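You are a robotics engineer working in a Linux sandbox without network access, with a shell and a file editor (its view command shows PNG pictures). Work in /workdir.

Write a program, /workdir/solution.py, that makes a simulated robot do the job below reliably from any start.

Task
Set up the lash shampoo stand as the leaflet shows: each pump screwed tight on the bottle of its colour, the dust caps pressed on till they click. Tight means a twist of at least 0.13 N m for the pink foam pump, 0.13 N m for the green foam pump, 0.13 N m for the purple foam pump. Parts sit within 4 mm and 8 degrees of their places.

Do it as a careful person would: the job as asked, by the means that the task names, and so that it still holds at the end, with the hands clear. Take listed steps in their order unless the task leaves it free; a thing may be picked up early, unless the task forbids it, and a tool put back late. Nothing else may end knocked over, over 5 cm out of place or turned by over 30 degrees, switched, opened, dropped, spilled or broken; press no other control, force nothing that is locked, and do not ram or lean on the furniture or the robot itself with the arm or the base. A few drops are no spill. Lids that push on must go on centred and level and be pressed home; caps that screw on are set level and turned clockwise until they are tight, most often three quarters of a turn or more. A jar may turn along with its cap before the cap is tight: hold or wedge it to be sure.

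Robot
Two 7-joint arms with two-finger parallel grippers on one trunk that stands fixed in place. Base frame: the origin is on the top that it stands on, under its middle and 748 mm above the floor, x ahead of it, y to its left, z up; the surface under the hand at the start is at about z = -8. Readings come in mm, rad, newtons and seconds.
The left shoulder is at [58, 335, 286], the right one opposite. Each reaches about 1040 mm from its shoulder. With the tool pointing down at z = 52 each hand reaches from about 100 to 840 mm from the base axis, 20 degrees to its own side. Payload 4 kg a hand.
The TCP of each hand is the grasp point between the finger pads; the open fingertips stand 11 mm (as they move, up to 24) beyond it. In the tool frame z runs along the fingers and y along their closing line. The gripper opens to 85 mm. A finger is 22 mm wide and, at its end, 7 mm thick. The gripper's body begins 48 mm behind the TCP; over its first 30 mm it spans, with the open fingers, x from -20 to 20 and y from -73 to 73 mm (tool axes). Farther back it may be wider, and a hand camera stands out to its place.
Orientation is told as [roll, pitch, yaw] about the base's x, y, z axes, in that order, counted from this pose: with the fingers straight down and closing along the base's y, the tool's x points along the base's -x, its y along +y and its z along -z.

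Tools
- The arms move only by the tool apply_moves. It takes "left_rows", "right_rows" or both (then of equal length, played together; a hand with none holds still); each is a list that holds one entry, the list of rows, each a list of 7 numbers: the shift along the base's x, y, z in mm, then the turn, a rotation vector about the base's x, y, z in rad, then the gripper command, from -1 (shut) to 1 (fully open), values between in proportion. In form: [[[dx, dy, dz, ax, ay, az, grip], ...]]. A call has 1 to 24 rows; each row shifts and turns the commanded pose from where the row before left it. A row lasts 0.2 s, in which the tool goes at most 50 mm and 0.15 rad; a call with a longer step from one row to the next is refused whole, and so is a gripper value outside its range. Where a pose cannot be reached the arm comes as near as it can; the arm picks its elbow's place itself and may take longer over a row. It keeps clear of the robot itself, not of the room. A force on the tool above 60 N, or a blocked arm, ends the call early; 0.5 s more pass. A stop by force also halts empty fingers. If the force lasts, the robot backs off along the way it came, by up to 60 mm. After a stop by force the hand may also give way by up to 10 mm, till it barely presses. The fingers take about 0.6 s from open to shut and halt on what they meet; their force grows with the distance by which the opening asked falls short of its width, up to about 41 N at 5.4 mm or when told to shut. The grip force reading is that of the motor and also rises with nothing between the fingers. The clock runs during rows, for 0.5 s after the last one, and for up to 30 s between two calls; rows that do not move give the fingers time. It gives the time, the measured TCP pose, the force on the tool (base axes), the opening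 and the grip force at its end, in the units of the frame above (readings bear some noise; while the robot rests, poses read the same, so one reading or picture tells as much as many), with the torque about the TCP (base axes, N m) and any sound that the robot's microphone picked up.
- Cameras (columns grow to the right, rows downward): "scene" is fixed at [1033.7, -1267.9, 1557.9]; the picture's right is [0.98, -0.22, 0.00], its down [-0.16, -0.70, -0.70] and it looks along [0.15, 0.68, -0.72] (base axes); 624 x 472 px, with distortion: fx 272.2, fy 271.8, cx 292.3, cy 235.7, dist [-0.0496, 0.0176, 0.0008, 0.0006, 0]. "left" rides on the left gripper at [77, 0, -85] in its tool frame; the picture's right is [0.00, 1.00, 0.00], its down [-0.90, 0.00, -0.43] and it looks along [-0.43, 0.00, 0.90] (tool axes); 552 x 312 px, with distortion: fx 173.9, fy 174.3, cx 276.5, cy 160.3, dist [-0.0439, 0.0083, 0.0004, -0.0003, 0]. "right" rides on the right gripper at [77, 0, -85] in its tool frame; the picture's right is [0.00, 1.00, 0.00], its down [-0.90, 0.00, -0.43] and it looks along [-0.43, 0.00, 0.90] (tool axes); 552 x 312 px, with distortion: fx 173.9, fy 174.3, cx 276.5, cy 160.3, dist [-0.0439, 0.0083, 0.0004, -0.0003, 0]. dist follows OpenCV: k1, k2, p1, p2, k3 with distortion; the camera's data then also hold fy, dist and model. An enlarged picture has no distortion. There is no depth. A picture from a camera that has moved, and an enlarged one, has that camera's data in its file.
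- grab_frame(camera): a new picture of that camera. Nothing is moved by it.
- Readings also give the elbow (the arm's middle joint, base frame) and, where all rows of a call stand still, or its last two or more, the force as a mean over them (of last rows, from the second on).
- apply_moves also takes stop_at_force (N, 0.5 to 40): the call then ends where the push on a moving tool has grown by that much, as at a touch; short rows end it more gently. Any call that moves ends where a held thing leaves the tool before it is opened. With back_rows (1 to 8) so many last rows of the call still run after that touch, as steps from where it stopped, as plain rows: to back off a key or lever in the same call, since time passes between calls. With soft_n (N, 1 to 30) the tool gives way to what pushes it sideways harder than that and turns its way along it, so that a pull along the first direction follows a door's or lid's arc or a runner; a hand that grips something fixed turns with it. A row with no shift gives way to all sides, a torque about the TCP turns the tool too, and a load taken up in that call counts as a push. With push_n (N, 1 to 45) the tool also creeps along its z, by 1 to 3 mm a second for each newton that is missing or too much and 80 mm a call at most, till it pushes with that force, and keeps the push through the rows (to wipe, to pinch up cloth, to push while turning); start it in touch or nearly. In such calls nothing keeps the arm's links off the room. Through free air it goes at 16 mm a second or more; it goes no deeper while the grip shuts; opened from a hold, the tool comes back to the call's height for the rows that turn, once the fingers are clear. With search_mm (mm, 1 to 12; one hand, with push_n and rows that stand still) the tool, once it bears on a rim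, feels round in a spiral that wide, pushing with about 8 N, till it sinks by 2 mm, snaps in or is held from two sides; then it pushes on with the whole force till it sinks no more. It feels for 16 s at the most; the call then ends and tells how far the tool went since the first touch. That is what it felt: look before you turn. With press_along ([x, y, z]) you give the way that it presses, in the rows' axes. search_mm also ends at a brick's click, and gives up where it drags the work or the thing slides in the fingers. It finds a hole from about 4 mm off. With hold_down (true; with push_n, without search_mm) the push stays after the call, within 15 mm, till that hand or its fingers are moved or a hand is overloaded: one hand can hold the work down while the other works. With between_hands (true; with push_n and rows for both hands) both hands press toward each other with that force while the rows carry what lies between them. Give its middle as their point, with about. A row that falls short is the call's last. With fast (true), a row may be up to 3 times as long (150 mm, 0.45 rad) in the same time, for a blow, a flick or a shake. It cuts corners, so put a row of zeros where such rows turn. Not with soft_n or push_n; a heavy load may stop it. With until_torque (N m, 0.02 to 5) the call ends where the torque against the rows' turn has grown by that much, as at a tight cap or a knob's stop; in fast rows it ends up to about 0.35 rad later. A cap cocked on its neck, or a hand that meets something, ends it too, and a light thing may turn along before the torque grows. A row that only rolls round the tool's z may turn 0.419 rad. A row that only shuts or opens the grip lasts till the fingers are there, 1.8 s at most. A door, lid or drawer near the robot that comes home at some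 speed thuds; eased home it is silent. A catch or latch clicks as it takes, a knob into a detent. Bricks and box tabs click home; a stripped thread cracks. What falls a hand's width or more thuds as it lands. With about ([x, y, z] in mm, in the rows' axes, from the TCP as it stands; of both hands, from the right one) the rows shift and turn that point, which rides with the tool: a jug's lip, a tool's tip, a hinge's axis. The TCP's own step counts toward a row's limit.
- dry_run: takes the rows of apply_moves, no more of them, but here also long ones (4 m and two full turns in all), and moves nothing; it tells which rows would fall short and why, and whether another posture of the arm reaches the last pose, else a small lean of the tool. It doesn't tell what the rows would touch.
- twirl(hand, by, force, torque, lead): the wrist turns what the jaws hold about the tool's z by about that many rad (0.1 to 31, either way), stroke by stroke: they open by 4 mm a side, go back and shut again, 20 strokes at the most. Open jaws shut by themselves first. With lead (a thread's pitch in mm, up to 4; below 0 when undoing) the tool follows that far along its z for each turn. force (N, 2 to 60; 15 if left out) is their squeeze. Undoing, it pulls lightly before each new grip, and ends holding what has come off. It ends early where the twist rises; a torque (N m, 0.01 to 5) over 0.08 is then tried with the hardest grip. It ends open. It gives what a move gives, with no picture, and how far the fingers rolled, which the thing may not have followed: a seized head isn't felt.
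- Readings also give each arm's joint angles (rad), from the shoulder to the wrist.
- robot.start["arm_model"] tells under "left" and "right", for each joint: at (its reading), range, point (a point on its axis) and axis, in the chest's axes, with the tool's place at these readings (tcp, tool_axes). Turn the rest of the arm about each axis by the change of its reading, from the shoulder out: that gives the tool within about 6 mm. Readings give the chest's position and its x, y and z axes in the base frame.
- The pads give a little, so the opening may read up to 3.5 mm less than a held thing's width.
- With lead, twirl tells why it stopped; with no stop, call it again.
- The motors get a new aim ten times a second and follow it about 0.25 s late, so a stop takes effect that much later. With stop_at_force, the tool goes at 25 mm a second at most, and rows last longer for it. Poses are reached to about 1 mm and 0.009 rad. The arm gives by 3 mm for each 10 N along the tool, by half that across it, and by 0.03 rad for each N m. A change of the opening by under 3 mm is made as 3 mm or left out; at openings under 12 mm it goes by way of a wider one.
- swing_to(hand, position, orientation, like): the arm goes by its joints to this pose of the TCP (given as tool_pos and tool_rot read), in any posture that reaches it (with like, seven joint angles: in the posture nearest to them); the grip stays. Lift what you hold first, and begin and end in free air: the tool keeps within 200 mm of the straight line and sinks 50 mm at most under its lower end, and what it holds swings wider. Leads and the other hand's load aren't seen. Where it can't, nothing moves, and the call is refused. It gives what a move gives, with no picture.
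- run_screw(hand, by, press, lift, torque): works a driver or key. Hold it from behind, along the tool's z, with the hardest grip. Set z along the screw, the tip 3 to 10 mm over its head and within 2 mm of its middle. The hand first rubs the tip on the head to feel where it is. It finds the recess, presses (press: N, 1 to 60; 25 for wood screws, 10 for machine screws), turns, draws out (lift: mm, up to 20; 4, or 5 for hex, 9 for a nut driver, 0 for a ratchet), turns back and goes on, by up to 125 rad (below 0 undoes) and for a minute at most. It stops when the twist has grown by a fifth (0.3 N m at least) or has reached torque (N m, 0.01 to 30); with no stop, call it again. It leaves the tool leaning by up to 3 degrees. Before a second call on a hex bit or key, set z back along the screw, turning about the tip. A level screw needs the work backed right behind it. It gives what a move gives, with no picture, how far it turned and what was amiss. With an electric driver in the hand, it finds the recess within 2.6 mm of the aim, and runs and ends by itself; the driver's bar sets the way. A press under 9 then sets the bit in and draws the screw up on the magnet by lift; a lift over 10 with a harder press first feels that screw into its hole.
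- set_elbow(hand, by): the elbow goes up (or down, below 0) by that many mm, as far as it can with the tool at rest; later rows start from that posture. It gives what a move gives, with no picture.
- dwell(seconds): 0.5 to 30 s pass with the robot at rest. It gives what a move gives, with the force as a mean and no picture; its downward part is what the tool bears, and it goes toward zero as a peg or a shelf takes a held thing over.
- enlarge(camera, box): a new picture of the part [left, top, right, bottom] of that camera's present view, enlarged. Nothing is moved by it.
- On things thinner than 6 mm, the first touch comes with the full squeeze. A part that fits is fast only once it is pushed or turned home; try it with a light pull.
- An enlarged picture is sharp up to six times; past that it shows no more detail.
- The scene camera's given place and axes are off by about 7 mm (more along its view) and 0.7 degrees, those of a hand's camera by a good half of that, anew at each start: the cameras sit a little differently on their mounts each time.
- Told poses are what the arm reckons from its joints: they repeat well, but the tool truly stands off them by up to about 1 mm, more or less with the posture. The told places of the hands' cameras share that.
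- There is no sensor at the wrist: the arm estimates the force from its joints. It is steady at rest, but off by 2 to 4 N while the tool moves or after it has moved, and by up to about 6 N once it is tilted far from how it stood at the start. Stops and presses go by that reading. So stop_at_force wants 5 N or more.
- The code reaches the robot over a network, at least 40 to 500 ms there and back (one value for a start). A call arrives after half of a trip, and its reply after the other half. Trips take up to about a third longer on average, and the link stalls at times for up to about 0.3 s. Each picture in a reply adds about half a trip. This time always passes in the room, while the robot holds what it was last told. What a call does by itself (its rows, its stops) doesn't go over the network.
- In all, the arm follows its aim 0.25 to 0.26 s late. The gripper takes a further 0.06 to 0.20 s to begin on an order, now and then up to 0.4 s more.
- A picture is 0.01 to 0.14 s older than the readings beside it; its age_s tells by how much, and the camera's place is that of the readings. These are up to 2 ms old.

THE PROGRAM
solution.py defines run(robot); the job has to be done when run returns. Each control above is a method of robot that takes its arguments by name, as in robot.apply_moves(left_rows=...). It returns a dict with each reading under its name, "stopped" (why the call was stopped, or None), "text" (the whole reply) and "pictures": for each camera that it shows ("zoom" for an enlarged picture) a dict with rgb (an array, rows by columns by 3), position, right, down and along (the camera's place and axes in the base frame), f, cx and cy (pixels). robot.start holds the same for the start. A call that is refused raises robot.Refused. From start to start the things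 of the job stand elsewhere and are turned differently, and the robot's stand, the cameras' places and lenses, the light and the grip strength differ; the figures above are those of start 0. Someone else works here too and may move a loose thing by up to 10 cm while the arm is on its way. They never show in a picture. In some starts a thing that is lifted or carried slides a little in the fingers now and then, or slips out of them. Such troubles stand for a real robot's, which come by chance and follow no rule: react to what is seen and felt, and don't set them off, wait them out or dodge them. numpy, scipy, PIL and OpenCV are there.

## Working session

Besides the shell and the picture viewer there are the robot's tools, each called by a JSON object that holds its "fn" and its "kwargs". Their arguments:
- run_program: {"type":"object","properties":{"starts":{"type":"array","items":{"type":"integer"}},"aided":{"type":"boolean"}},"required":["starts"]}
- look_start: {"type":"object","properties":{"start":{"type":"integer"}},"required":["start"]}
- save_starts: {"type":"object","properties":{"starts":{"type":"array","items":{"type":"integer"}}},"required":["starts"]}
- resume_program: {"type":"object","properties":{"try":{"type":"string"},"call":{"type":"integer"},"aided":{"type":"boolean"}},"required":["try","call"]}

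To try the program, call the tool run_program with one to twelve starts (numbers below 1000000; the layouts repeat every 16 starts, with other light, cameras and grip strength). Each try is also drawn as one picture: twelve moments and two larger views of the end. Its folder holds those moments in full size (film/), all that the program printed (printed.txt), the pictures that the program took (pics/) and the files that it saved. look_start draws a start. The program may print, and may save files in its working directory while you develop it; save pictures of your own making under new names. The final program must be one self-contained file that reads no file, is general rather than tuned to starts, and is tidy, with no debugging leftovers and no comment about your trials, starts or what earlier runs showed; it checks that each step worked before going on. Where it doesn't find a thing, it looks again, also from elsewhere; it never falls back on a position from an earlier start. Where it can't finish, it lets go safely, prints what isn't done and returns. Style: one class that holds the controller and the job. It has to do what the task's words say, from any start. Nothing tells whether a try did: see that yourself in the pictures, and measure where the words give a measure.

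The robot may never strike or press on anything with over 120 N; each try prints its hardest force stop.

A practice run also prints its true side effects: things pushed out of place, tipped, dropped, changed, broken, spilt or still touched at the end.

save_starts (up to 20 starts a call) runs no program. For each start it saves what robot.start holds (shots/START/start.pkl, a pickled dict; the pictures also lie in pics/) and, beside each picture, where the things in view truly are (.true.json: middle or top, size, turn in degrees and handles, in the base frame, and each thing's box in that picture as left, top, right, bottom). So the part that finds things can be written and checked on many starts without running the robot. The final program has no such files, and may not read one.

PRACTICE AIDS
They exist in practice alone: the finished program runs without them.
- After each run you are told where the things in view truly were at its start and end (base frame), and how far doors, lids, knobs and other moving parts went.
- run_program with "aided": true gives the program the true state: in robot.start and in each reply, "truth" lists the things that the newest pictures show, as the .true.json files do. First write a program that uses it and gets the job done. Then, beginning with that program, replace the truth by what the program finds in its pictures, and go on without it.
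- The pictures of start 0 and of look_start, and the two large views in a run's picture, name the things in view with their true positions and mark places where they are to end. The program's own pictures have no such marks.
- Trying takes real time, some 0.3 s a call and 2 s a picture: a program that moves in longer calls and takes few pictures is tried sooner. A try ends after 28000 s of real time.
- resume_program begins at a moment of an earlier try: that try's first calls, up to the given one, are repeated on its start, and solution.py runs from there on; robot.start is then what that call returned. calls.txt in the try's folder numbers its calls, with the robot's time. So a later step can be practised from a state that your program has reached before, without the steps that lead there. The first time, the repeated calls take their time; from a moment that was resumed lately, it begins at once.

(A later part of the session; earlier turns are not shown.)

```bash
cd /workdir; grep -n -E "green pump|Setback|table" runs/046_start156/log.txt | cut -c1-260 | head -70; cat tmp/sh.py; cat src/45_locate.py
```

```text
2:[2 2s cpu0] survey_table
9:[137 171s cpu25] search green pump 32 [(0.05, [935.0, 381.0, 17.0], 0.3), (0.04, [928.0, 370.0, 18.0], -0.5), (0.02, [313.0, 76.0, 77.0], 1.0), (0.01, [891.0, 377.0, 74.0], 1.0)] TRUE [([947.0, 376.0, 1.0], 46)]
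13:[137 171s cpu29] locate green pump
15:[147 204s cpu30]  search green pump 4 [(0.09, [932.0, 343.0, 16.0], 0.1), (0.05, [926.0, 344.0, 25.0], -0.1), (0.04, [889.0, 359.0, 44.0], -1.0), (0.02, [913.0, 338.0, 45.0], -1.0)] TRUE [([947.0, 376.0, 1.0], 46)]
16:[147 204s cpu38]  search green pump 4 [(0.05, [909.0, 336.0, 39.0], -0.6), (0.05, [848.0, 243.0, 110.0], -0.8), (0.05, [918.0, 342.0, 32.0], -0.6), (0.04, [913.0, 327.0, 40.0], 0.6)] TRUE [([947.0, 376.0, 1.0], 46)]
17:[151 220s cpu38]  recognise green pump 4.0 [149, 151] False 0.03 col 0.91 std 1.00 [936.9 343.1  13.4] moved [ 4.8 -0.1 -2.2] err [ -1.8 -40.9  12.4] tilt 90/46 yaw 166.0
18:[151 220s cpu39]  search green pump 2 [(0.08, [947.0, 372.0, 13.0], 0.0), (0.04, [933.0, 367.0, 23.0], -0.5), (0.02, [952.0, 367.0, 46.0], -1.0), (0.02, [936.0, 333.0, 80.0], 1.0)] TRUE [([947.0, 376.0, 1.0], 46)]
19:[151 220s cpu39]  recognise green pump 2.0 [149, 151] False 0.08 col 1.00 std 1.00 [947.  371.9  13.3] moved [-0.2 -0.2  0.5] err [  7.2 -13.1  12.3] tilt 90/46 yaw 166.0
20:[151 220s cpu39] table -5.2 {'stand': ([519.0, -36.0], 103), 'leaflet': ([360.0, 74.0], 40), 'rack': ([746.0, 137.0], 37), 'pump tray': ([745.0, 137.0], 38), 'sockets': ([289.0, -253.0], 45), 'bottle tray': ([288.0, -254.0], 45)}
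73:[282 410s cpu58] == install green pump
74:[282 410s cpu58] locate green pump
76:[292 427s cpu60]  search green pump 4 [(0.03, [922.0, 358.0, 23.0], 0.1), (0.03, [919.0, 342.0, 39.0], -1.0), (0.02, [576.0, -14.0, 77.0], 1.0), (0.02, [921.0, 362.0, 25.0], -0.0)] TRUE [([947.0, 376.0, 1.0], 46)]
77:[292 427s cpu66]  search green pump 4 [(0.07, [567.0, -14.0, 42.0], 0.0), (0.05, [574.0, -17.0, 58.0], -0.8), (0.04, [558.0, -36.0, 34.0], 0.5), (0.04, [597.0, -17.0, 99.0], 0.8)] TRUE [([947.0, 376.0, 1.0], 46)]
78:[296 442s cpu67]  recognise green pump 4.0 [294, 296] False 0.06 col 0.45 std 1.00 [561.9 -17.7  38.1] moved [-5.2 -3.8 -3.6] err [-387.8 -382.5   36.8] tilt 89/46 yaw 166.0
79:[296 442s cpu67]  search green pump 2 [] TRUE [([947.0, 376.0, 1.0], 46)]
80:[296 442s cpu67]  survey_table
83:[397 530s cpu74]  search green pump 32 [(0.06, [936.0, 381.0, 16.0], 0.3), (0.04, [926.0, 370.0, 19.0], -0.6), (0.03, [317.0, 70.0, 75.0], 1.0), (0.02, [919.0, 360.0, 38.0], -1.0)] TRUE [([947.0, 376.0, 1.0], 46)]
84:[397 530s cpu92]  search green pump 32 [(0.04, [490.0, -40.0, 104.0], -0.8), (0.04, [308.0, 82.0, 93.0], -0.2), (0.04, [499.0, -45.0, 93.0], 0.7), (0.04, [922.0, 364.0, 23.0], -0.7)] TRUE [([947.0, 376.0, 1.0], 46)]
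85:[404 569s cpu92]  recognise green pump 4.0 [402, 404] False 0.05 col 1.00 std 0.50 [937.4 380.2  10.3] moved [ 1.4 -1.2 -5.4] err [-6.  13.7  3.9] tilt 62/46 yaw 166.0
86:[404 569s cpu93]  search green pump 2 [(0.11, [933.0, 382.0, 14.0], 0.1), (0.04, [955.0, 377.0, 23.0], -0.5), (0.03, [927.0, 368.0, 38.0], -1.0), (0.01, [914.0, 379.0, 77.0], 1.0)] TRUE [([947.0, 376.0, 1.0], 46)]
87:[404 569s cpu93]  recognise green pump 2.0 [402, 404] False 0.11 col 1.00 std 1.00 [934.8 381.7  13.1] moved [ 1.3 -0.7 -1.2] err [-19.5  14.6  12.1] tilt 90/46 yaw 166.0
88:[413 586s cpu95]  search green pump 4 [(0.02, [921.0, 344.0, 27.0], -0.2), (0.02, [575.0, -14.0, 75.0], 1.0), (0.02, [932.0, 358.0, 22.0], 0.1), (0.01, [913.0, 337.0, 41.0], -1.0)] TRUE [([947.0, 376.0, 1.0], 46)]
89:[413 586s cpu103]  search green pump 4 [(0.07, [573.0, -17.0, 57.0], -0.8), (0.04, [547.0, -18.0, 49.0], 0.0), (0.04, [606.0, -16.0, 105.0], -0.8), (0.04, [558.0, -36.0, 34.0], 0.5)] TRUE [([947.0, 376.0, 1.0], 46)]
90:[417 602s cpu103]  recognise green pump 4.0 [415, 417] False 0.02 col 0.75 std 0.50 [564.5 -16.7  52.8] moved [-8.8 -0.1 -3.8] err [-377.  -395.8   61.4] tilt 147/46 yaw 166.0
91:[417 602s cpu103]  search green pump 2 [] TRUE [([947.0, 376.0, 1.0], 46)]
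92:[425 619s cpu106]  search green pump 4 [(0.17, [473.0, -95.0, 19.0], -0.2), (0.09, [476.0, -84.0, 48.0], -1.0), (0.04, [527.0, -14.0, 48.0], -1.0), (0.04, [917.0, 347.0, 36.0], -1.0)] TRUE [([947.0, 376.0, 1.0], 46)]
93:[425 619s cpu113]  search green pump 4 [(0.17, [483.0, -74.0, 50.0], 0.1), (0.13, [473.0, -93.0, 23.0], -0.5), (0.09, [476.0, -93.0, 36.0], -0.7), (0.07, [545.0, 11.0, 105.0], -0.7)] TRUE [([947.0, 376.0, 1.0], 46)]
94:[429 634s cpu113]  recognise green pump 4.0 [427, 429] False 0.01 col 0.30 std 1.00 [471.  -92.9  18.4] moved [-1.8  2.3 -0.2] err [-467.8 -476.8   19.3] tilt 100/46 yaw 166.0
95:[429 634s cpu114]  search green pump 2 [(0.1, [505.0, -45.0, 77.0], 1.0)] TRUE [([947.0, 376.0, 1.0], 46)]
96:[429 634s cpu114]  recognise green pump 2.0 [427, 429] False 0.16 col 1.00 std 1.00 [507.1 -40.7  76.3] moved [ 2.5  4.3 -1.1] err [-439.9 -416.7   63.8] tilt 0/46 yaw 166.0
97:[433 641s cpu114]  recognise green pump 4.0 [431, 433] False 0.05 col 0.65 std 1.00 [486.2 -81.1  43.7] moved [ 2.8 -7.3 -6.5] err [-466.8 -466.9   42.2] tilt 88/46 yaw 166.0
98:[433 641s cpu114]  search green pump 2 [] TRUE [([947.0, 376.0, 1.0], 46)]
99:[439 649s cpu115]  recognise green pump 4.0 [435, 439] False 0.02 col 0.30 std 0.95 [470.2 -94.   17.5] moved [-2.7 -1.  -5.1] err [-467.4 -469.9   23.1] tilt 125/46 yaw 166.0
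100:[439 649s cpu115]  search green pump 2 [] TRUE [([947.0, 376.0, 1.0], 46)]
101:[443 655s cpu116]  recognise green pump 4.0 [441, 443] False 0.01 col 0.30 std 0.50 [492.8 -83.4  45. ] moved [17.1  0.8 -2.8] err [-454.2 -459.4   55.5] tilt 180/46 yaw 166.0
102:[443 655s cpu116]  search green pump 2 [] TRUE [([947.0, 376.0, 1.0], 46)]
103:[452 669s cpu119]  search green pump 4 [(0.09, [334.0, 88.0, 71.0], 1.0), (0.08, [545.0, 34.0, 16.0], -0.2), (0.06, [483.0, -115.0, 15.0], 0.1), (0.04, [482.0, -110.0, 17.0], -0.3)] TRUE [([947.0, 376.0, 1.0], 46)]
104:[452 669s cpu125]  search green pump 4 [(0.06, [514.0, -39.0, 97.0], 0.7), (0.06, [319.0, 83.0, 67.0], 0.9), (0.06, [337.0, 72.0, 98.0], 0.9), (0.06, [508.0, -42.0, 109.0], 0.5)] TRUE [([947.0, 376.0, 1.0], 46)]
105:[456 684s cpu126]  recognise green pump 4.0 [454, 456] False 0.07 col 1.00 std 1.00 [330.   87.7  74.1] moved [-4.3 -0.   3.5] err [-617.  -288.3   61.6] tilt 0/46 yaw 166.0
106:[456 684s cpu126]  search green pump 2 [(0.06, [316.0, 81.0, 77.0], 1.0)] TRUE [([947.0, 376.0, 1.0], 46)]
107:[462 692s cpu127]  recognise green pump 4.0 [458, 462] False 0.02 col 0.30 std 0.50 [534.8  30.2   8.6] moved [-10.3  -3.5  -7. ] err [-410.  -356.9    9.3] tilt 98/46 yaw 166.0
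108:[462 692s cpu127]  search green pump 2 [] TRUE [([947.0, 376.0, 1.0], 46)]
109:[466 697s cpu127]  recognise green pump 4.0 [464, 466] False 0.02 col 0.30 std 0.50 [ 488.4 -114.7    9.7] moved [ 5.5  0.1 -5.7] err [-461.2 -479.6    7.7] tilt 85/46 yaw 166.0
110:[466 697s cpu127]  search green pump 2 [] TRUE [([947.0, 376.0, 1.0], 46)]
111:[479 722s cpu128]  search green pump 4 [(0.04, [323.0, 52.0, 75.0], 1.0)] TRUE [([947.0, 376.0, 1.0], 46)]
112:[479 722s cpu130]  search green pump 4 [(0.1, [311.0, 81.0, 59.0], 1.0), (0.04, [322.0, 26.0, 99.0], 0.1), (0.03, [319.0, -11.0, 109.0], 0.3), (0.03, [322.0, 20.0, 103.0], -0.8)] TRUE [([947.0, 376.0, 1.0], 46)]
113:[483 730s cpu131]  recognise green pump 4.0 [481, 483] False 0.08 col 1.00 std 1.00 [313.5  82.9  57.8] moved [ 2.   2.4 -1.5] err [-633.5 -293.1   45.3] tilt 0/46 yaw 166.0
114:[483 730s cpu131]  search green pump 2 [(0.05, [324.0, 78.0, 78.0], 1.0)] TRUE [([947.0, 376.0, 1.0], 46)]
115:Setback: the green pump is nowhere to be seen.
117:[484 732s cpu131] == install green pump
118:[484 732s cpu131] locate green pump
120:[494 752s cpu133]  search green pump 4 [(0.08, [928.0, 344.0, 16.0], 0.1), (0.03, [928.0, 352.0, 29.0], -0.4), (0.02, [907.0, 339.0, 43.0], -1.0)] TRUE [([947.0, 376.0, 1.0], 46)]
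121:[494 752s cpu136]  search green pump 4 [(0.03, [913.0, 348.0, 29.0], -0.5), (0.02, [907.0, 335.0, 37.0], -0.5), (0.02, [889.0, 313.0, 31.0], 0.7), (0.01, [896.0, 330.0, 51.0], 0.1)] TRUE [([947.0, 376.0, 1.0], 46)]
122:[501 772s cpu136]  recognise green pump 4.0 [499, 501] False 0.04 col 0.67 std 1.00 [936.8 354.4  13.7] moved [ 8.9 10.6 -2.7] err [ -0.8 -28.3  12.7] tilt 90/46 yaw 166.0
123:[501 772s cpu137]  search green pump 2 [(0.09, [949.0, 368.0, 14.0], -0.3), (0.07, [946.0, 371.0, 15.0], 0.0), (0.02, [931.0, 366.0, 40.0], -1.0), (0.02, [911.0, 370.0, 76.0], 1.0)] TRUE [([947.0, 376.0, 1.0], 46)]
124:[501 772s cpu137]  recognise green pump 2.0 [499, 501] False 0.08 col 1.00 std 1.00 [949.7 368.5  12.1] moved [ 0.4  0.8 -2.3] err [  8.7 -16.9  14. ] tilt 104/46 yaw 166.0
125:[501 772s cpu137]  survey_table
128:[601 852s cpu143]  search green pump 32 [(0.05, [937.0, 384.0, 13.0], 0.3), (0.05, [919.0, 361.0, 39.0], -1.0), (0.04, [922.0, 367.0, 20.0], -0.4), (0.01, [313.0, 76.0, 77.0], 1.0)] TRUE [([947.0, 376.0, 1.0], 46)]
129:[601 852s cpu155]  search green pump 32 [(0.07, [928.0, 362.0, 20.0], -0.5), (0.04, [510.0, -57.0, 110.0], 0.4), (0.04, [310.0, 63.0, 97.0], 0.8), (0.03, [317.0, 78.0, 105.0], -0.9)] TRUE [([947.0, 376.0, 1.0], 46)]
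130:[608 884s cpu155]  recognise green pump 4.0 [606, 608] False 0.07 col 1.00 std 1.00 [929.9 365.1  19.1] moved [ 2.3  3.3 -0.9] err [-25.8 -14.3  24.8] tilt 126/46 yaw 166.0
131:[608 884s cpu156]  search green pump 2 [(0.07, [942.0, 374.0, 17.0], -0.3), (0.06, [936.0, 395.0, 16.0], 0.2), (0.06, [922.0, 413.0, 78.0], 1.0), (0.04, [930.0, 380.0, 44.0], -1.0)] TRUE [([947.0, 376.0, 1.0], 46)]
132:[612 891s cpu156]  recognise green pump 4.0 [610, 612] False 0.04 col 1.00 std 0.50 [935.7 378.9  11.3] moved [-1.  -5.2 -1.7] err [-8.3 12.4  4.5] tilt 60/46 yaw 166.0
133:[612 891s cpu157]  search green pump 2 [(0.12, [947.0, 366.0, 16.0], 0.0), (0.07, [931.0, 374.0, 17.0], -0.5), (0.03, [930.0, 369.0, 43.0], -1.0), (0.01, [917.0, 389.0, 78.0], 1.0)] TRUE [([947.0, 376.0, 1.0], 46)]
134:[612 891s cpu157]  recognise green pump 2.0 [610, 612] False 0.13 col 1.00 std 1.00 [945.  369.8  13.6] moved [-1.8  3.4 -2.1] err [  5.3 -15.1  12.6] tilt 90/46 yaw 166.0
135:[621 908s cpu158]  search green pump 4 [(0.03, [920.0, 344.0, 26.0], -0.2), (0.03, [926.0, 350.0, 26.0], -0.2), (0.03, [522.0, -24.0, 43.0], -1.0), (0.02, [559.0, -15.0, 71.0], 1.0)] TRUE [([947.0, 376.0, 1.0], 46)]
136:[621 908s cpu164]  search green pump 4 [(0.06, [540.0, -16.0, 59.0], -0.7), (0.05, [563.0, -33.0, 44.0], 0.0), (0.05, [583.0, -14.0, 68.0], 0.8), (0.04, [922.0, 354.0, 25.0], -0.5)] TRUE [([947.0, 376.0, 1.0], 46)]
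137:[629 932s cpu165]  search green pump 4 [(0.15, [469.0, -101.0, 14.0], -0.2), (0.06, [478.0, -82.0, 43.0], -1.0), (0.04, [915.0, 356.0, 28.0], -0.3), (0.03, [527.0, -14.0, 48.0], -1.0)] TRUE [([947.0, 376.0, 1.0], 46)]
138:[629 932s cpu171]  search green pump 4 [(0.13, [481.0, -84.0, 41.0], 0.5), (0.08, [538.0, -6.0, 55.0], -0.7), (0.08, [523.0, -18.0, 48.0], -0.3), (0.07, [473.0, -88.0, 40.0], -0.8)] TRUE [([947.0, 376.0, 1.0], 46)]
139:[633 945s cpu171]  recognise green pump 4.0 [631, 633] False 0.01 col 0.30 std 0.91 [469.3 -92.9  11.1] moved [ 0.5  7.8 -2.6] err [-470.5 -477.8   10.3] tilt 91/46 yaw 166.0
140:[633 945s cpu172]  search green pump 2 [(0.08, [500.0, -58.0, 76.0], 1.0)] TRUE [([947.0, 376.0, 1.0], 46)]
exec(open('/workdir/tmp/lg.py').read())
I=[]; L=None
for a in sys.argv[1:]:
    if 'start' in a: L=Log(a); continue
    i=min(L.raw,key=lambda k:abs(k-int(a))); I.append(cv2.resize(L.show(i),(480,272),interpolation=cv2.INTER_AREA))
while len(I)%3: I.append(I[0]*0)
cv2.imwrite('/workdir/tmp/m.png',np.vstack([np.hstack(I[k:k+3]) for k in range(0,len(I),3)]))
    # ------------------------------------------------------------------ keeping track of things

    def survey_table(self):
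        surveys = [self.survey(hand) for hand in sorted(HANDS, key=lambda hand: hand in self.parked)]
        return [first + second for first, second in zip(*surveys)]

    def close_views(self, target, distance, radius, count, sights=None):
        """Pictures of a place from several sides, by the hand that is better placed for it."""
        views = []
        for hand in sorted(HANDS, key=lambda hand: norm(target - self.shoulder(hand)) + 170 * (hand in self.parked)):
            if len(views) < count:
                views += self.look_around(hand, target, distance, radius, count - len(views), sights)
        return views

    def get_bearings(self):
        """Surveys the table, calibrates the cameras on the stand, and finds all that stands there."""
        for hand in HANDS:
            self.move(hand, shifted(self.pose(hand), UP * max(SAFE_HEIGHT - self.pose(hand)[2, 3], 0)))
        pairs, close = self.survey_table()
        wide = [view for pair in pairs for view in pair]
        self.fixed, self.field = {}, None
        pose, score = max((self.find_stand(wide, table) for table in (-10.0, 0.0)), key=lambda result: result[1])
        if score < HINT:
            raise Trouble("the stand is nowhere to be seen")
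        self.fixed["stand"] = pose
        above = self.best_views(close, pose[:3, 3], 16)
        self.calibrate(above)
        points = self.obstacle_points(pairs)
        self.find_leaflet(points, wide)
        self.map_obstacles(points)
        around = [view for hand in HANDS[::-1] for view in self.look_around(hand, self.fixed["stand"][:3, 3], 245, 95, 5, by_turning=True)]
        self.calibrate(around + above)
        self.read_dots(around + above)
        points = self.obstacle_points(pairs)
        self.field = None
        self.find_leaflet(points, wide)
        self.find_trays(close)
        doubtful = self.find_parts(close)
        self.map_obstacles(points)
        for part in doubtful:
            with contextlib.suppress(Trouble):
                self.locate(part, everywhere=False)

    def read_dots(self, views):
        """Gives each colour the hue of its dot on the stand, and the pocket behind that dot."""
        tints = []
        for dot in transform(self.fixed["stand"], [(x, y, 0) for x, y in DOTS]):
            seen = [tint(sample(cv2.blur(view.rgb, (3, 3)), self.project(view, dot[None, None]))) for view in self.best_views(views, dot, 12)]
            tints.append(np.median(np.real(seen)) + 1j * np.median(np.imag(seen)))
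        order = max(itertools.permutations(COLOURS), key=lambda order: np.cos(np.angle(tints) - [HUES[colour] for colour in order]).sum())
        self.pockets = dict(zip(order, POCKETS))
        self.hues = {colour: np.clip(hue - 0.05, HUES[colour] - 0.25, HUES[colour] + 0.25) for colour, hue in zip(order, np.angle(tints))}

    def find_parts(self, views):
        """Finds the loose parts in the survey's pictures; returns those that need a closer look."""
        doubtful = []
        for _, alike in itertools.groupby(self.parts, self.name):
            found = None
            for part in alike:
                tray = self.fixed.get("pump tray" if part.kind in ("pump", "cap") else "bottle tray", self.fixed["stand"])
                part.foot, part.seen_at = None, tray[:3, 3]
                found = found or self.search(part, views, RESTS[part.kind][:3 if part.kind == "pump" else 1], part.seen_at)
                free = (result for result in found if self.gaps(self.middle(part.kind, result[0]), list(self.fixed)) > 0)
                pose, score = next(free, (None, 0.0))
                if score > HINT:
                    self.note(part, pose)
                if score < SEEN + 0.03:
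                    doubtful.append(part)
        return doubtful

    def note(self, part, pose):
        part.foot, part.axis, part.seen_at = pose[:3, 3], pose[:3, 2], self.middle(part.kind, pose)

    def simple_rest(self, kind, pose):
        """The upright or flat pose that a part seems to be in, and by what that may be off; None if it leans."""
        middle, axis, flat = self.middle(kind, pose), pose[:3, 2], 0.04 * (kind == "brush")
        rise = np.sign(axis[2]) if abs(axis[2]) > 0.96 else flat
        rest = resting(kind, self.floor_under(middle), np.arctan2(axis[1], axis[0]), rise)
        above, spheres = middle - self.middle(kind, rest), placed(rest, part_spheres(kind))
        if rise != flat:
            return shifted(rest, above), level_freedom(2.0, 1.2)
        if abs(axis[2] - flat) < 0.15 and abs(above[2]) < 8 and (self.gaps(spheres[:, :3], self.parts) - spheres[:, 3]).min() > -2.5:
            return rest, level_freedom(2.0, 0.2, 0.03)
        return None

    def recognise(self, part, pose, views, size=4.0):
        """How well the pictures show a part at about a pose; if well enough, notes just where."""
        guess, score = pose, -1.0
        for rise in (0, size, -size):
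            if score < SURE:
                found = self.fit(part.kind, shifted(guess, UP * rise), views, self.looseness(guess, size, may_lean=True), [part])
                pose, score = max((pose, score), found, key=lambda result: result[1])
        if simple := self.simple_rest(part.kind, pose):
            rest, rest_score = self.fit(part.kind, simple[0], views, simple[1], [part], (0.8, 0.2))
            if rest_score > 0.85 * score:
                pose, score = rest, rest_score
        score *= self.credit(part, pose, views)
        if score > SEEN:
            self.note(part, pose)
        return score

    def inspect(self, part, pose):
        """Looks closely whether a part is at about a pose, and whether the loose ones round it still are at theirs."""
        middle = self.middle(part.kind, pose)
        views = self.close_views(middle, 215, 85, 2, transform(pose, part_spheres(part.kind)[:, :3]) + 12 * UP)
        score = self.recognise(part, pose, views)
        if score < (SEEN if part.kind == "cap" else SURE):
            for found, found_score in self.search(part, views, RESTS[part.kind], middle, 70)[:1]:
                score = max(score, self.recognise(part, found, views, 2.0)) if found_score > score else score
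        for other in self.parts:
            if score > SEEN and other is not part and other.foot is not None and other.seat is None:
                other_pose = self.part_pose(other)
                in_view = [len(self.visible_edges(view, other.kind, other_pose, [other])) > 55 for view in views]
                if all(in_view) and self.recognise(other, other_pose, views, 2.0) <= SEEN:
                    other.in_doubt = True
        return score > SEEN

    def scan(self, point):
        """Wide pictures of the table round a point, from sides that leave little of it hidden."""
        point = np.r_[point[:2], self.table + 30]
        floor = np.vstack([ring(*point, radius)[::4, :3] for radius in range(15, 130, 25)])
        return self.close_views(point, 310, 170, 4, floor[self.gaps(floor, self.parts) > 3])

    def resurvey(self):
        """Surveys the table anew, notes where the trays now are, and returns the enlarged pictures."""
        views = self.survey_table()[1]
        self.find_trays(views)
        return views

    def locate(self, part, everywhere=True):
        """Finds a part: where it was last seen, else round there, else on the stand, the trays and all the table."""
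        part.in_doubt = False
        if part.foot is not None and self.inspect(part, self.part_pose(part)):
            return
        part.foot, part.seat = None, None
        self.follow_stand()
        places = sorted((self.middle(kind, pose) for kind, pose in self.fixed.items() if kind not in ("leaflet", "sockets")),
                        key=lambda place: norm(place - part.seen_at))
        scans = [functools.partial(self.scan, place) for place in (part.seen_at, *places)]
        scans.insert(1 if part.colour else 3, self.resurvey)
        for scan in scans if everywhere else scans[:1]:
            views = scan()
            found = self.search(part, views, RESTS[part.kind], part.seen_at)
            found += [self.weigh(part, [self.seat_pose(seat)], views) for seat in self.free_seats(part)]
            if max(score for _, score in found) < SURE:
                found += [(pose, 0.8 * score) for pose, score in self.search(part, views, ODD_RESTS[part.kind], part.seen_at)]
            if any(score > HINT / 2 and self.inspect(part, pose) for pose, score in sorted(found, key=lambda result: -result[1])[:4]):
                return
        raise Trouble(f"the {self.name(part)} is nowhere to be seen")

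    def confirm(self, part, hand):
        """A last look at a part from just before the grasp; returns the level shift by which it was off."""
        pose = self.part_pose(part)
        view = self.look(hand, part.seen_at, 0.55 * SHAPES[part.kind][-1][1] + 15)
        across, up, along = axis_frame(unit(part.seen_at - view.told[:3, 3])).T
        freedom = np.array([[*(1.5 * across), 0, 0, 0], [*(1.5 * up), 0, 0, 0], [0, 0, 0, *(0.02 * along)]])
        found, score = self.fit(part.kind, pose, [view], freedom[:2 + (abs(part.axis[2]) < 0.9999)], [part])
        if score > 0.8 * SEEN and norm(found[:3, 3] - part.foot) < 7:
            self.note(part, found)
        elif len(self.visible_edges(view, part.kind, pose, [part])) > 40:
            unchanged = part.missed_at is not None and norm(part.missed_at - part.foot) < 4
            part.missed_at = part.foot
            if not unchanged:
                raise Trouble(f"the {self.name(part)} is no longer where it was")
        return (part.seen_at - self.middle(part.kind, pose)) * (1, 1, 0)

    def check_stand(self, hand):
        """Looks at the stand from where a hand is; returns by how far it is seen to have moved."""
        before = self.fixed["stand"]
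        pose, score = self.fit("stand", before, [self.look(hand, before[:3, 3], 115)], level_freedom(1.5, 0, 0.012))
        self.stand_in_doubt = score < SEEN
        return 0.0 if self.stand_in_doubt else self.note_stand(pose)

    def seek_stand(self, hand):
        """Looks for the stand from several sides if it was not recognised at the last look."""
        if self.stand_in_doubt:
            views = self.look_around(hand, self.fixed["stand"][:3, 3], 300, 170, 3)
            pose, score = self.fit("stand", self.fixed["stand"], views, level_freedom(4, 0, 0.03))
            if score < SEEN:
                pose, score = max((pose, score), self.find_stand(views, self.table), key=lambda result: result[1])
            if score < HINT:
                raise Trouble("the stand is no longer to be seen")
            self.stand_in_doubt = False
            self.note_stand(pose)

    def follow_stand(self):
        """Makes sure of the stand's place with the hand that is at work."""
        hand = min(HANDS, key=lambda hand: hand in self.parked)
        self.check_stand(hand)
        self.seek_stand(hand)

    def note_stand(self, pose):
        """Notes where the stand now is, with all that sits on it; returns by how far it has moved."""
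        before = self.fixed["stand"]
        self.fixed["stand"] = shifted(pose, UP * (before[2, 3] - pose[2, 3]))
        for part in self.parts:
            if part.seat is not None:
                self.note_seated(part, part.seat)
        corners = [(-POCKETS[0][0], 0, 0), (POCKETS[0][0], 0, 0)]
        return norm(transform(self.fixed["stand"], corners) - transform(before, corners)).max()

    def seat_pose(self, seat):
        return make_pose(transform(self.fixed["stand"], [seat])[0], np.eye(3))

    def free_seats(self, part):
        """The seats on the stand that take a part of this kind and that no other one is known to have."""
        taken = [tuple(other.seat[:2]) for other in self.parts if other is not part and other.kind == part.kind and other.seat is not None]
        return [np.array([*place, SEAT_HEIGHT[part.kind]]) for place in (BRUSH_HOLES if part.kind == "brush" else POCKETS)
                if place not in taken]

    def seat_for(self, part):
        """Where on the stand a part belongs: caps and brushes take the free seat that they are at, else the first."""
        seats = [seat for seat in self.free_seats(part) if not part.colour or tuple(seat[:2]) == self.pockets[part.colour]]
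        return max(seats, key=lambda seat: part.foot is not None and norm(self.seat_pose(seat)[:3, 3] - part.foot) < 25)

    def note_seated(self, part, seat):
        part.seat = seat
        self.note(part, self.seat_pose(seat))
```

View /workdir/runs/046_start156/film.png

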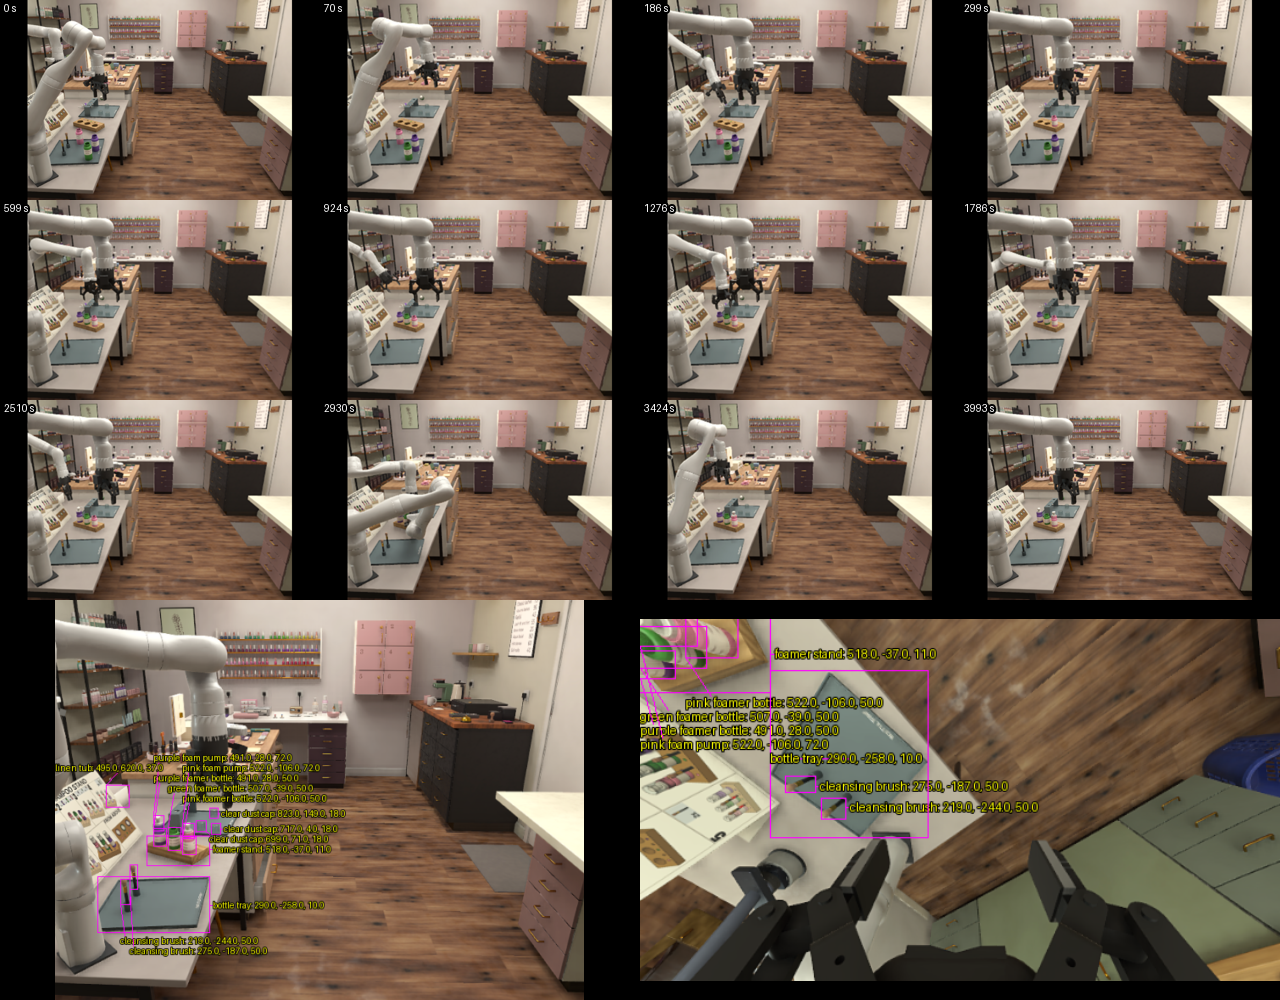

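```bash
cd /workdir; python3 tmp/sh.py 046_start156 141 143 145 147 149 151 402 404 610; cat tmp/lg.py; cat src/40_find.py
```

```text
exec(open('/workdir/tmp/data.py').read())
class Log:
    def __init__(s,run):
        s.ev=[]; f=open(f'/workdir/runs/{run}/log.pkl','rb'); s.field=None; s.raw={}; s.cache={}
        while True:
            try: e=pickle.load(f)
            except (EOFError,pickle.UnpicklingError): break
            if e[0]=='view': s.raw[e[2]['id']]=e[2]
            elif e[0]=='field': s.field=e[2]['field']; s.field.distance=s.field.distance.astype(np.float32)
            else: s.ev.append(e)
    def event(s,n,tag=None,k=0):
        E=[e for e in s.ev if (tag is None or e[0]==tag)]; m=min(E,key=lambda e:abs(e[1]-n))[1]
        return [e for e in E if e[1]==m][k][2]
    def job(s,n,tag=None,k=0):
        j=LashStandJob.__new__(LashStandJob); j.field=s.field; j.arm_model=ARM; vars(j).update(pickle.loads(pickle.dumps(s.event(n,tag,k)['state']))); return j
    def view(s,i):
        if i not in s.cache:
            d=dict(s.raw[i]); v=Record(**d); v.rgb=cv2.imdecode(d['jpg'],1); j=s.job(i); j.held={h:None for h in HANDS}; j.prepare(v); v.load=d['load']; s.cache[i]=v
        return s.cache[i]
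    def show(s,i,z=1,tag=None):
        v=s.view(i); j=s.job(i,tag); im=cv2.resize(bgr(v),None,fx=z,fy=z,interpolation=cv2.INTER_CUBIC)
        for p in j.parts:
            if p.foot is not None: draw(j,v,p.kind,j.part_pose(p),[p],im,z)
        h=j.held[v.hand]
        if h: draw(j,v,h.part.kind,v.tool@h.in_hand,['load'],im,z)
        cv2.putText(im,str(i),(3,14),0,.5,(0,0,255),1); return im
def plan_view(j,z=3):
    H=(j.field.distance<0).sum(2).T*8.
    im=cv2.applyColorMap(np.uint8(np.clip(H*.85,0,255)),cv2.COLORMAP_TURBO); im[H==0]=0; im=cv2.resize(im,None,fx=z,fy=z,interpolation=0)
    px=lambda q:((q[...,:2]-j.field.origin[:2]+4)/8*z).astype(np.int32)
    for pose,half in j.boxes([]):
        q=transform(pose,np.array([(-1,-1,1),(1,-1,1),(1,1,1),(-1,1,1)])*half); cv2.polylines(im,[px(q)],True,(255,255,255),1)
    for p in j.parts:
        if p.foot is not None:
            for s in placed(j.part_pose(p),part_spheres(p.kind)): cv2.circle(im,tuple(int(v) for v in px(s)),int(s[3]/8*z),dict(pink=(180,120,255),green=(0,255,0),purple=(255,0,160)).get(p.colour,(200,200,200)),-1)
    return im
    # ------------------------------------------------------------------ finding things

    def overhead(self, views, z, colour=None):
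        """A map of the edges, or of a colour, that the pictures agree on in the level plane at z."""
        grid = np.dstack([*np.meshgrid(MAP_X, MAP_Y), np.full((len(MAP_Y), len(MAP_X)), z)])
        total, weights = np.zeros(grid.shape[:2] + (1 if colour else 2,), np.float32), np.zeros(grid.shape[:2], np.float32)
        for view in views:
            rows, columns = np.nonzero(sample(view.clear, self.project(view, grid[::8, ::8])))
            if len(rows) == 0:
                continue
            window = tuple(slice(max(8 * k.min() - 8, 0), 8 * k.max() + 8) for k in (rows, columns))
            pixels = self.project(view, grid[window])
            in_sight = ~self.screened(view.told[:3, 3], grid[window][1::3, 1::3], above=z + 20)
            weight = sample(view.clear, pixels) * unit(view.told[:3, 3] - grid[window])[..., 2] ** 3
            weight *= cv2.resize(in_sight.astype(np.float32), weight.shape[::-1])
            if colour:
                layers = colour_map(sample(cv2.blur(view.rgb, (3, 3)), pixels), self.hues[colour])[..., None]
            else:
                layers = squared_edges(edge_map(sample(view.rgb, pixels)))
                layers /= cv2.dilate(norm(layers), np.ones((5, 5)))[..., None] + (3 * view.noise) ** 2
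                layers -= cv2.GaussianBlur(layers, (0, 0), 4)
            total[window] += weight[..., None] * layers
            weights[window] += weight
        return total / (weights[..., None] + 0.6)

    def sweep(self, views, edges, yaws, count, blur=0.5):
        """The level poses on the table at which the pictures show a set of level edges best."""
        reach = int(norm(edges[:, :2]).max() / MAP_CELL) + 2
        layers = cv2.split(cv2.GaussianBlur(self.overhead(views, self.table + edges[0, 2]), (0, 0), blur))
        best, best_yaw = np.zeros((2, *layers[0].shape), np.float32)
        for yaw in yaws:
            cells = np.rint(edges[:, :3] @ yaw_matrix(yaw).T / MAP_CELL).astype(int) + reach
            angle, score = 2 * (np.arctan2(edges[:, 4], edges[:, 3]) + yaw), 0
            for layer, weights in zip(layers, (np.cos(angle), np.sin(angle))):
                kernel = np.zeros((2 * reach + 1,) * 2, np.float32)
                np.add.at(kernel, (cells[:, 1], cells[:, 0]), weights / len(edges))
                score += cv2.filter2D(layer, -1, kernel, borderType=cv2.BORDER_CONSTANT)
            best_yaw[score > best], best = yaw, np.maximum(best, score)
        return [make_pose([MAP_X[column], MAP_Y[row], self.table], yaw_matrix(best_yaw[row, column]))
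                for row, column in peaks(best, 20, count)]

    def best_views(self, views, point, count):
        """The pictures that show a point largest, first those in which nothing stands before it."""
        seen = [view for view in views if sample(view.clear, self.project(view, point[None, None]))[0, 0] > 0.5]
        eyes = np.reshape([view.told[:3, 3] for view in seen], (-1, 3))
        coarseness = norm(eyes - point) / [view.f for view in seen]
        return [seen[k] for k in np.lexsort([coarseness, self.screened(eyes, point + 0 * eyes, above=point[2] + 20)])[:count]]

    def best_fit(self, kind, guesses, views, freedom, skip=()):
        """The best fit, as pose and score, that any of several guesses leads to."""
        def fitted(guess, rounds):
            chosen = self.best_views(views, self.middle(kind, guess), 6 if kind in SHAPES else 12)
            return self.fit(kind, guess, chosen, freedom(guess) if callable(freedom) else freedom, skip, rounds)

        rough = sorted((fitted(guess, (1.0,)) for guess in guesses), key=lambda result: -result[1])
        return max((fitted(pose, (0.5, 0.2)) for pose, _ in rough[:3]), key=lambda result: result[1], default=(None, 0.0))

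    def find_stand(self, views, table):
        """The stand's pose and its score, if the table's top is at about this height."""
        rise = UP * (table + STAND_SIZE[2] - self.table)
        guesses = self.sweep(views, fixed_edges("stand") + np.r_[rise, 0, 0, 0], np.radians(np.arange(0, 360, 5)), 2, 1.5)
        return self.best_fit("stand", [shifted(guess, rise) for guess in guesses], views, level_freedom(4, 4, 0.04))

    def find_trays(self, views):
        """Finds the two trays, and the rack and the brush sockets on them."""
        trays = []
        for place in self.sweep(views, rectangle(0, 0, TRAY_RIM, TRAY_SIZE), np.radians(np.arange(0, 180, 3)), 12, 1.2):
            if len(trays) < 2 and all(norm(place[:3, 3] - other[:3, 3]) > TRAY_SIZE[0] - 10 for other in trays):
                trays.append(self.best_fit("tray", [place], views, level_freedom(3, 0, 0.025))[0])
        for kind, name in (("rack", "pump tray"), ("sockets", "bottle tray")):
            guesses = [tray @ make_pose(np.zeros(3), yaw_matrix(turn)) for tray in trays for turn in (0, np.pi)]
            if guesses:
                self.fixed[kind] = self.best_fit(kind, guesses, views, level_freedom(1.5, 0, 0.005))[0]
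                trays.sort(key=lambda tray: norm(tray[:3, 3] - self.fixed[kind][:3, 3]))
                self.fixed[name] = trays.pop(0)

    def find_leaflet(self, points, views):
        """Finds the leaflet as the sloping plane that holds most points at most heights."""
        points = np.unique(np.rint((points - UP * self.table) / 6), axis=0) * 6
        layers = (points[:, 2] // 24).astype(int)

        def support(yaw):
            offsets = points @ heading(yaw + np.pi / 2) - points[:, 2] / np.tan(LEAFLET_SLOPE)
            counts = np.histogram2d(offsets, layers, (np.arange(-1300, 1301, 4), np.arange(15)))[0]
            totals = np.sqrt(ndimage.uniform_filter1d(counts, 4, axis=0).clip(0)).sum(1)
            return totals.max(), yaw, totals.argmax() * 4 - 1300, offsets

        _, yaw, offset, offsets = max(map(support, np.radians(np.arange(0, 360, 1.5))), key=lambda found: found[0])
        along = points[np.abs(offsets - offset) < 10] @ heading(yaw)
        along = along[np.abs(along - np.median(along)) < 280]
        guess = make_pose(heading(yaw) * np.percentile(along, (1, 99)).mean() + heading(yaw + np.pi / 2) * offset
                          + UP * self.table, yaw_matrix(yaw))
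        fits = [self.fit("leaflet", shifted(guess, aside * guess[:3, 0]), views, level_freedom(10, 0.5, 0.03))
                for aside in range(-90, 91, 30)]
        self.fixed["leaflet"] = max(fits, key=lambda result: result[1])[0]

    def spots(self, part, views, rest):
        """Points at which the pictures hint at a part that rests in a certain way, with a heading if they tell one."""
        station, height, rise = rest
        if part.colour:
            layer = self.overhead(views, self.table + height, part.colour)[..., 0]
            layer = cv2.GaussianBlur(layer, (0, 0), 3) - 1.6 * cv2.GaussianBlur(layer, (0, 0), 25) - 0.04
            return [(np.array([MAP_X[column], MAP_Y[row], self.table + height]), None) for row, column in peaks(layer, 25, 6)]
        if rise == 1:
            edges = ring(0, 0, height, np.interp(station, *np.array(PROFILES[part.kind]).T[:2]))
            return [(pose[:3, 3] + UP * height, None) for pose in self.sweep(views, edges, [0.0], 60)]
        edges = part_edges(part.kind, np.array([400.0, 0.0, station]))[:, [2, 1, 0, 5, 4, 3]]
        edges = (edges - (station, 0, 0, 0, 0, 0)) * (np.sqrt(1 - rise ** 2), 1, 0, 1, 1, 0) + (0, 0, height, 0, 0, 0)
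        return [(pose[:3, 3] + UP * height, np.arctan2(pose[1, 0], pose[0, 0]))
                for pose in self.sweep(views, edges, np.radians(np.arange(0, 360, 7.5)), 60)]

    @staticmethod
    def looseness(pose, size, may_lean=False):
        """The shifts and turns by which a part that rests on the table may be off."""
        if abs(pose[2, 2]) > 0.9999 and not may_lean:
            return level_freedom(size, 0.6 * size)
        return np.vstack([level_freedom(size, 0.6 * size), np.hstack([np.zeros((2, 3)), pose[:3, :2].T * 0.03 * size])])

    def fullness(self, part, pose, view):
        """How well a picture shows a part's edges in the direction in which it does so least."""
        edges = self.visible_edges(view, part.kind, pose, [part])
        if len(edges) <= 5:
            return None
        table = self.probe(view, edges, np.linspace(-4, 4, 81))[0]
        ways = unit(self.project(view, edges[:, :3] + edges[:, 3:]) - self.project(view, edges[:, :3]))
        weights = (ways @ heading(np.radians(np.arange(0, 180, 30)))[:, :2].T) ** 4
        return ((table[:, 38:43].mean(1) - table.mean(1)) @ weights / (weights.sum(0) + 2)).min()

    def paleness(self, point, views):
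        """One where the pictures show colours as washed out as they are through a cap at a point; else less."""
        excess = []
        for view in views:
            facing = make_pose(point, axis_frame(unit(point - view.told[:3, 3])))
            inside, outside = (np.median(np.abs(tint(sample(view.rgb, self.project(view, transform(facing, circle[None, :, :3]))))))
                               for circle in (ring(0, 0, 0, 10), ring(0, 0, 0, 30)))
            excess.append(inside - 0.3 * outside)
        return np.interp(np.mean(excess or 0), (0.15, 0.28), (1.0, 0.3))

    def likeness(self, part, pose, views):
        """About one where the pictures show a part's colours in their places, and a cap's whole outline; else less."""
        def pixels(radius, *stations):
            points = transform(pose, np.vstack([ring(0, 0, station, radius)[:, :3] for station in stations]))
            return [sample(cv2.blur(view.rgb, (3, 3)), self.project(view, points[None]))[0] for view in views]

        def shares(hue, *place):
            return [colour_map(rgb, hue).mean() for rgb in pixels(*place)] or [0.0]

        if part.kind == "cap":
            shown = [fullness for view in views if (fullness := self.fullness(part, pose, view)) is not None]
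            return np.clip(np.mean(shown or 0) / 0.11, 0.3, 1.25) * self.paleness(self.middle("cap", pose), views)
        if part.kind == "bottle":
            return min(0.3 + 4 * max(shares(self.hues[part.colour], 12, 19, 73, 86)), 1.0)
        if part.kind == "pump":
            collar, head = shares(self.hues[part.colour], 12, 73, 82), shares(self.hues[part.colour], 5, 93, 100, 107, 113)
            return min(0.3 + 4 * max(collar), 1.7 - 1.4 * min(head), 1.0)
        if pose[2, 2] > 0.9:
            return 1.0
        darkness = max(((np.median(tip) + 10) / (np.median(handle) + 10)
                        for handle, tip in zip(pixels(1, *range(15, 55, 5)), pixels(1, *range(62, 95, 4)))), default=0)
        return np.clip(min(darkness - 0.8, 0.4 + 1.5 * max(shares(FERRULE_HUE, 2.5, 62, 67, 72))), 0.3, 1.15)

    def steadiness(self, part, pose):
        """One where known things bear a part on both sides of its middle and it doesn't reach into them; else less."""
        if part.kind == "brush" and pose[2, 2] > 0.9:
            return 1.0 if self.gaps(transform(pose, [12 * UP, 40 * UP]), [part, "floor"]).min() < 6 else 0.5
        spheres = part_spheres(part.kind)
        gaps, from_fixed = (self.gaps(transform(pose, spheres[:, :3]), skip) - spheres[:, 3] for skip in ([part], self.parts))
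        beside = (spheres[:, 2] - 0.6 * SHAPES[part.kind][-1][1]) * norm(pose[:2, 2])
        floating = max(gaps[beside < 12].min(), gaps[beside > -12].min())
        sunk = -from_fixed.min() - (1 if part.kind == "cap" else 6) if pose[2, 2] < 0.9 else 0
        return np.clip(1.4 - max(floating, sunk) / 10, 0.5, 1.0)

    def credit(self, part, pose, views):
        """A factor for the score of a part's edges at a pose; less for each time that it couldn't be taken from there."""
        middle = self.middle(part.kind, pose)
        if not part.colour and self.is_other(part, middle):
            return 0.0
        letdowns = 0 if part.colour else sum(norm(middle - place) < 20 for place in part.letdowns[1:])
        return self.likeness(part, pose, views) * self.steadiness(part, pose) * 0.86 ** letdowns

    def is_other(self, part, point):
        """Whether some other part, but for a pump's head under a cap, leaves no room for a part's middle at a point."""
        pumps = [other for other in self.parts if part.kind == "cap" and other.kind == "pump" and other.fast
                 and point[2] > other.foot[2] + SHAPES["pump"][-1][0] + 4]
        return self.gaps(point, [part, "floor", *pumps, *self.fixed]) < (11 if part.kind == "cap" else 1)

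    def weigh(self, part, guesses, views):
        """The pose that guesses at one place lead to, and how well the pictures show a part there."""
        pose, score = self.best_fit(part.kind, guesses, views, lambda pose: self.looseness(pose, 4), [part])
        return pose, score * self.credit(part, pose, self.best_views(views, self.middle(part.kind, pose), 6))

    def search(self, part, views, rests, near, reach=1200):
        """Poses, with scores and the best first, at which the pictures may show a part; those far from a point count less."""
        found = []
        for rest in rests:
            station, height, rise = rest
            spots = [(point, yaw) for point, yaw in self.spots(part, views, rest) if norm((point - near)[:2]) < reach
                     and self.gaps(point - UP * 12 * (height < 40 and rise == 1), self.parts) > -3 and not self.is_other(part, point)]
            if part.kind == "cap":
                spots = [(point, yaw) for point, yaw in spots if self.paleness(point, self.best_views(views, point, 3)) > 0.6]
            for point, yaw in spots[:4 if part.colour else 12]:
                yaws = [0.0] if abs(rise) == 1 else np.radians(np.arange(0, 360, 24)) if yaw is None else (yaw, yaw + np.pi)
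                axes = heading(np.array(yaws)) * np.sqrt(1 - rise ** 2) + UP * rise
                pose, score = self.weigh(part, [make_pose(point - station * axis, axis_frame(axis)) for axis in axes], views)
                score *= np.interp(norm(point - near), (200, 600), (1, 0.6))
                found.append((pose @ CAP_FLIP if part.kind == "cap" and pose[:3, 2] @ part.axis < -0.5 else pose, score))
                if part.colour and score > 2 * SEEN:
                    return found[-1:]
        return list(distinct(sorted(found, key=lambda result: -result[1]), lambda result: result[0], 8, 25))
```

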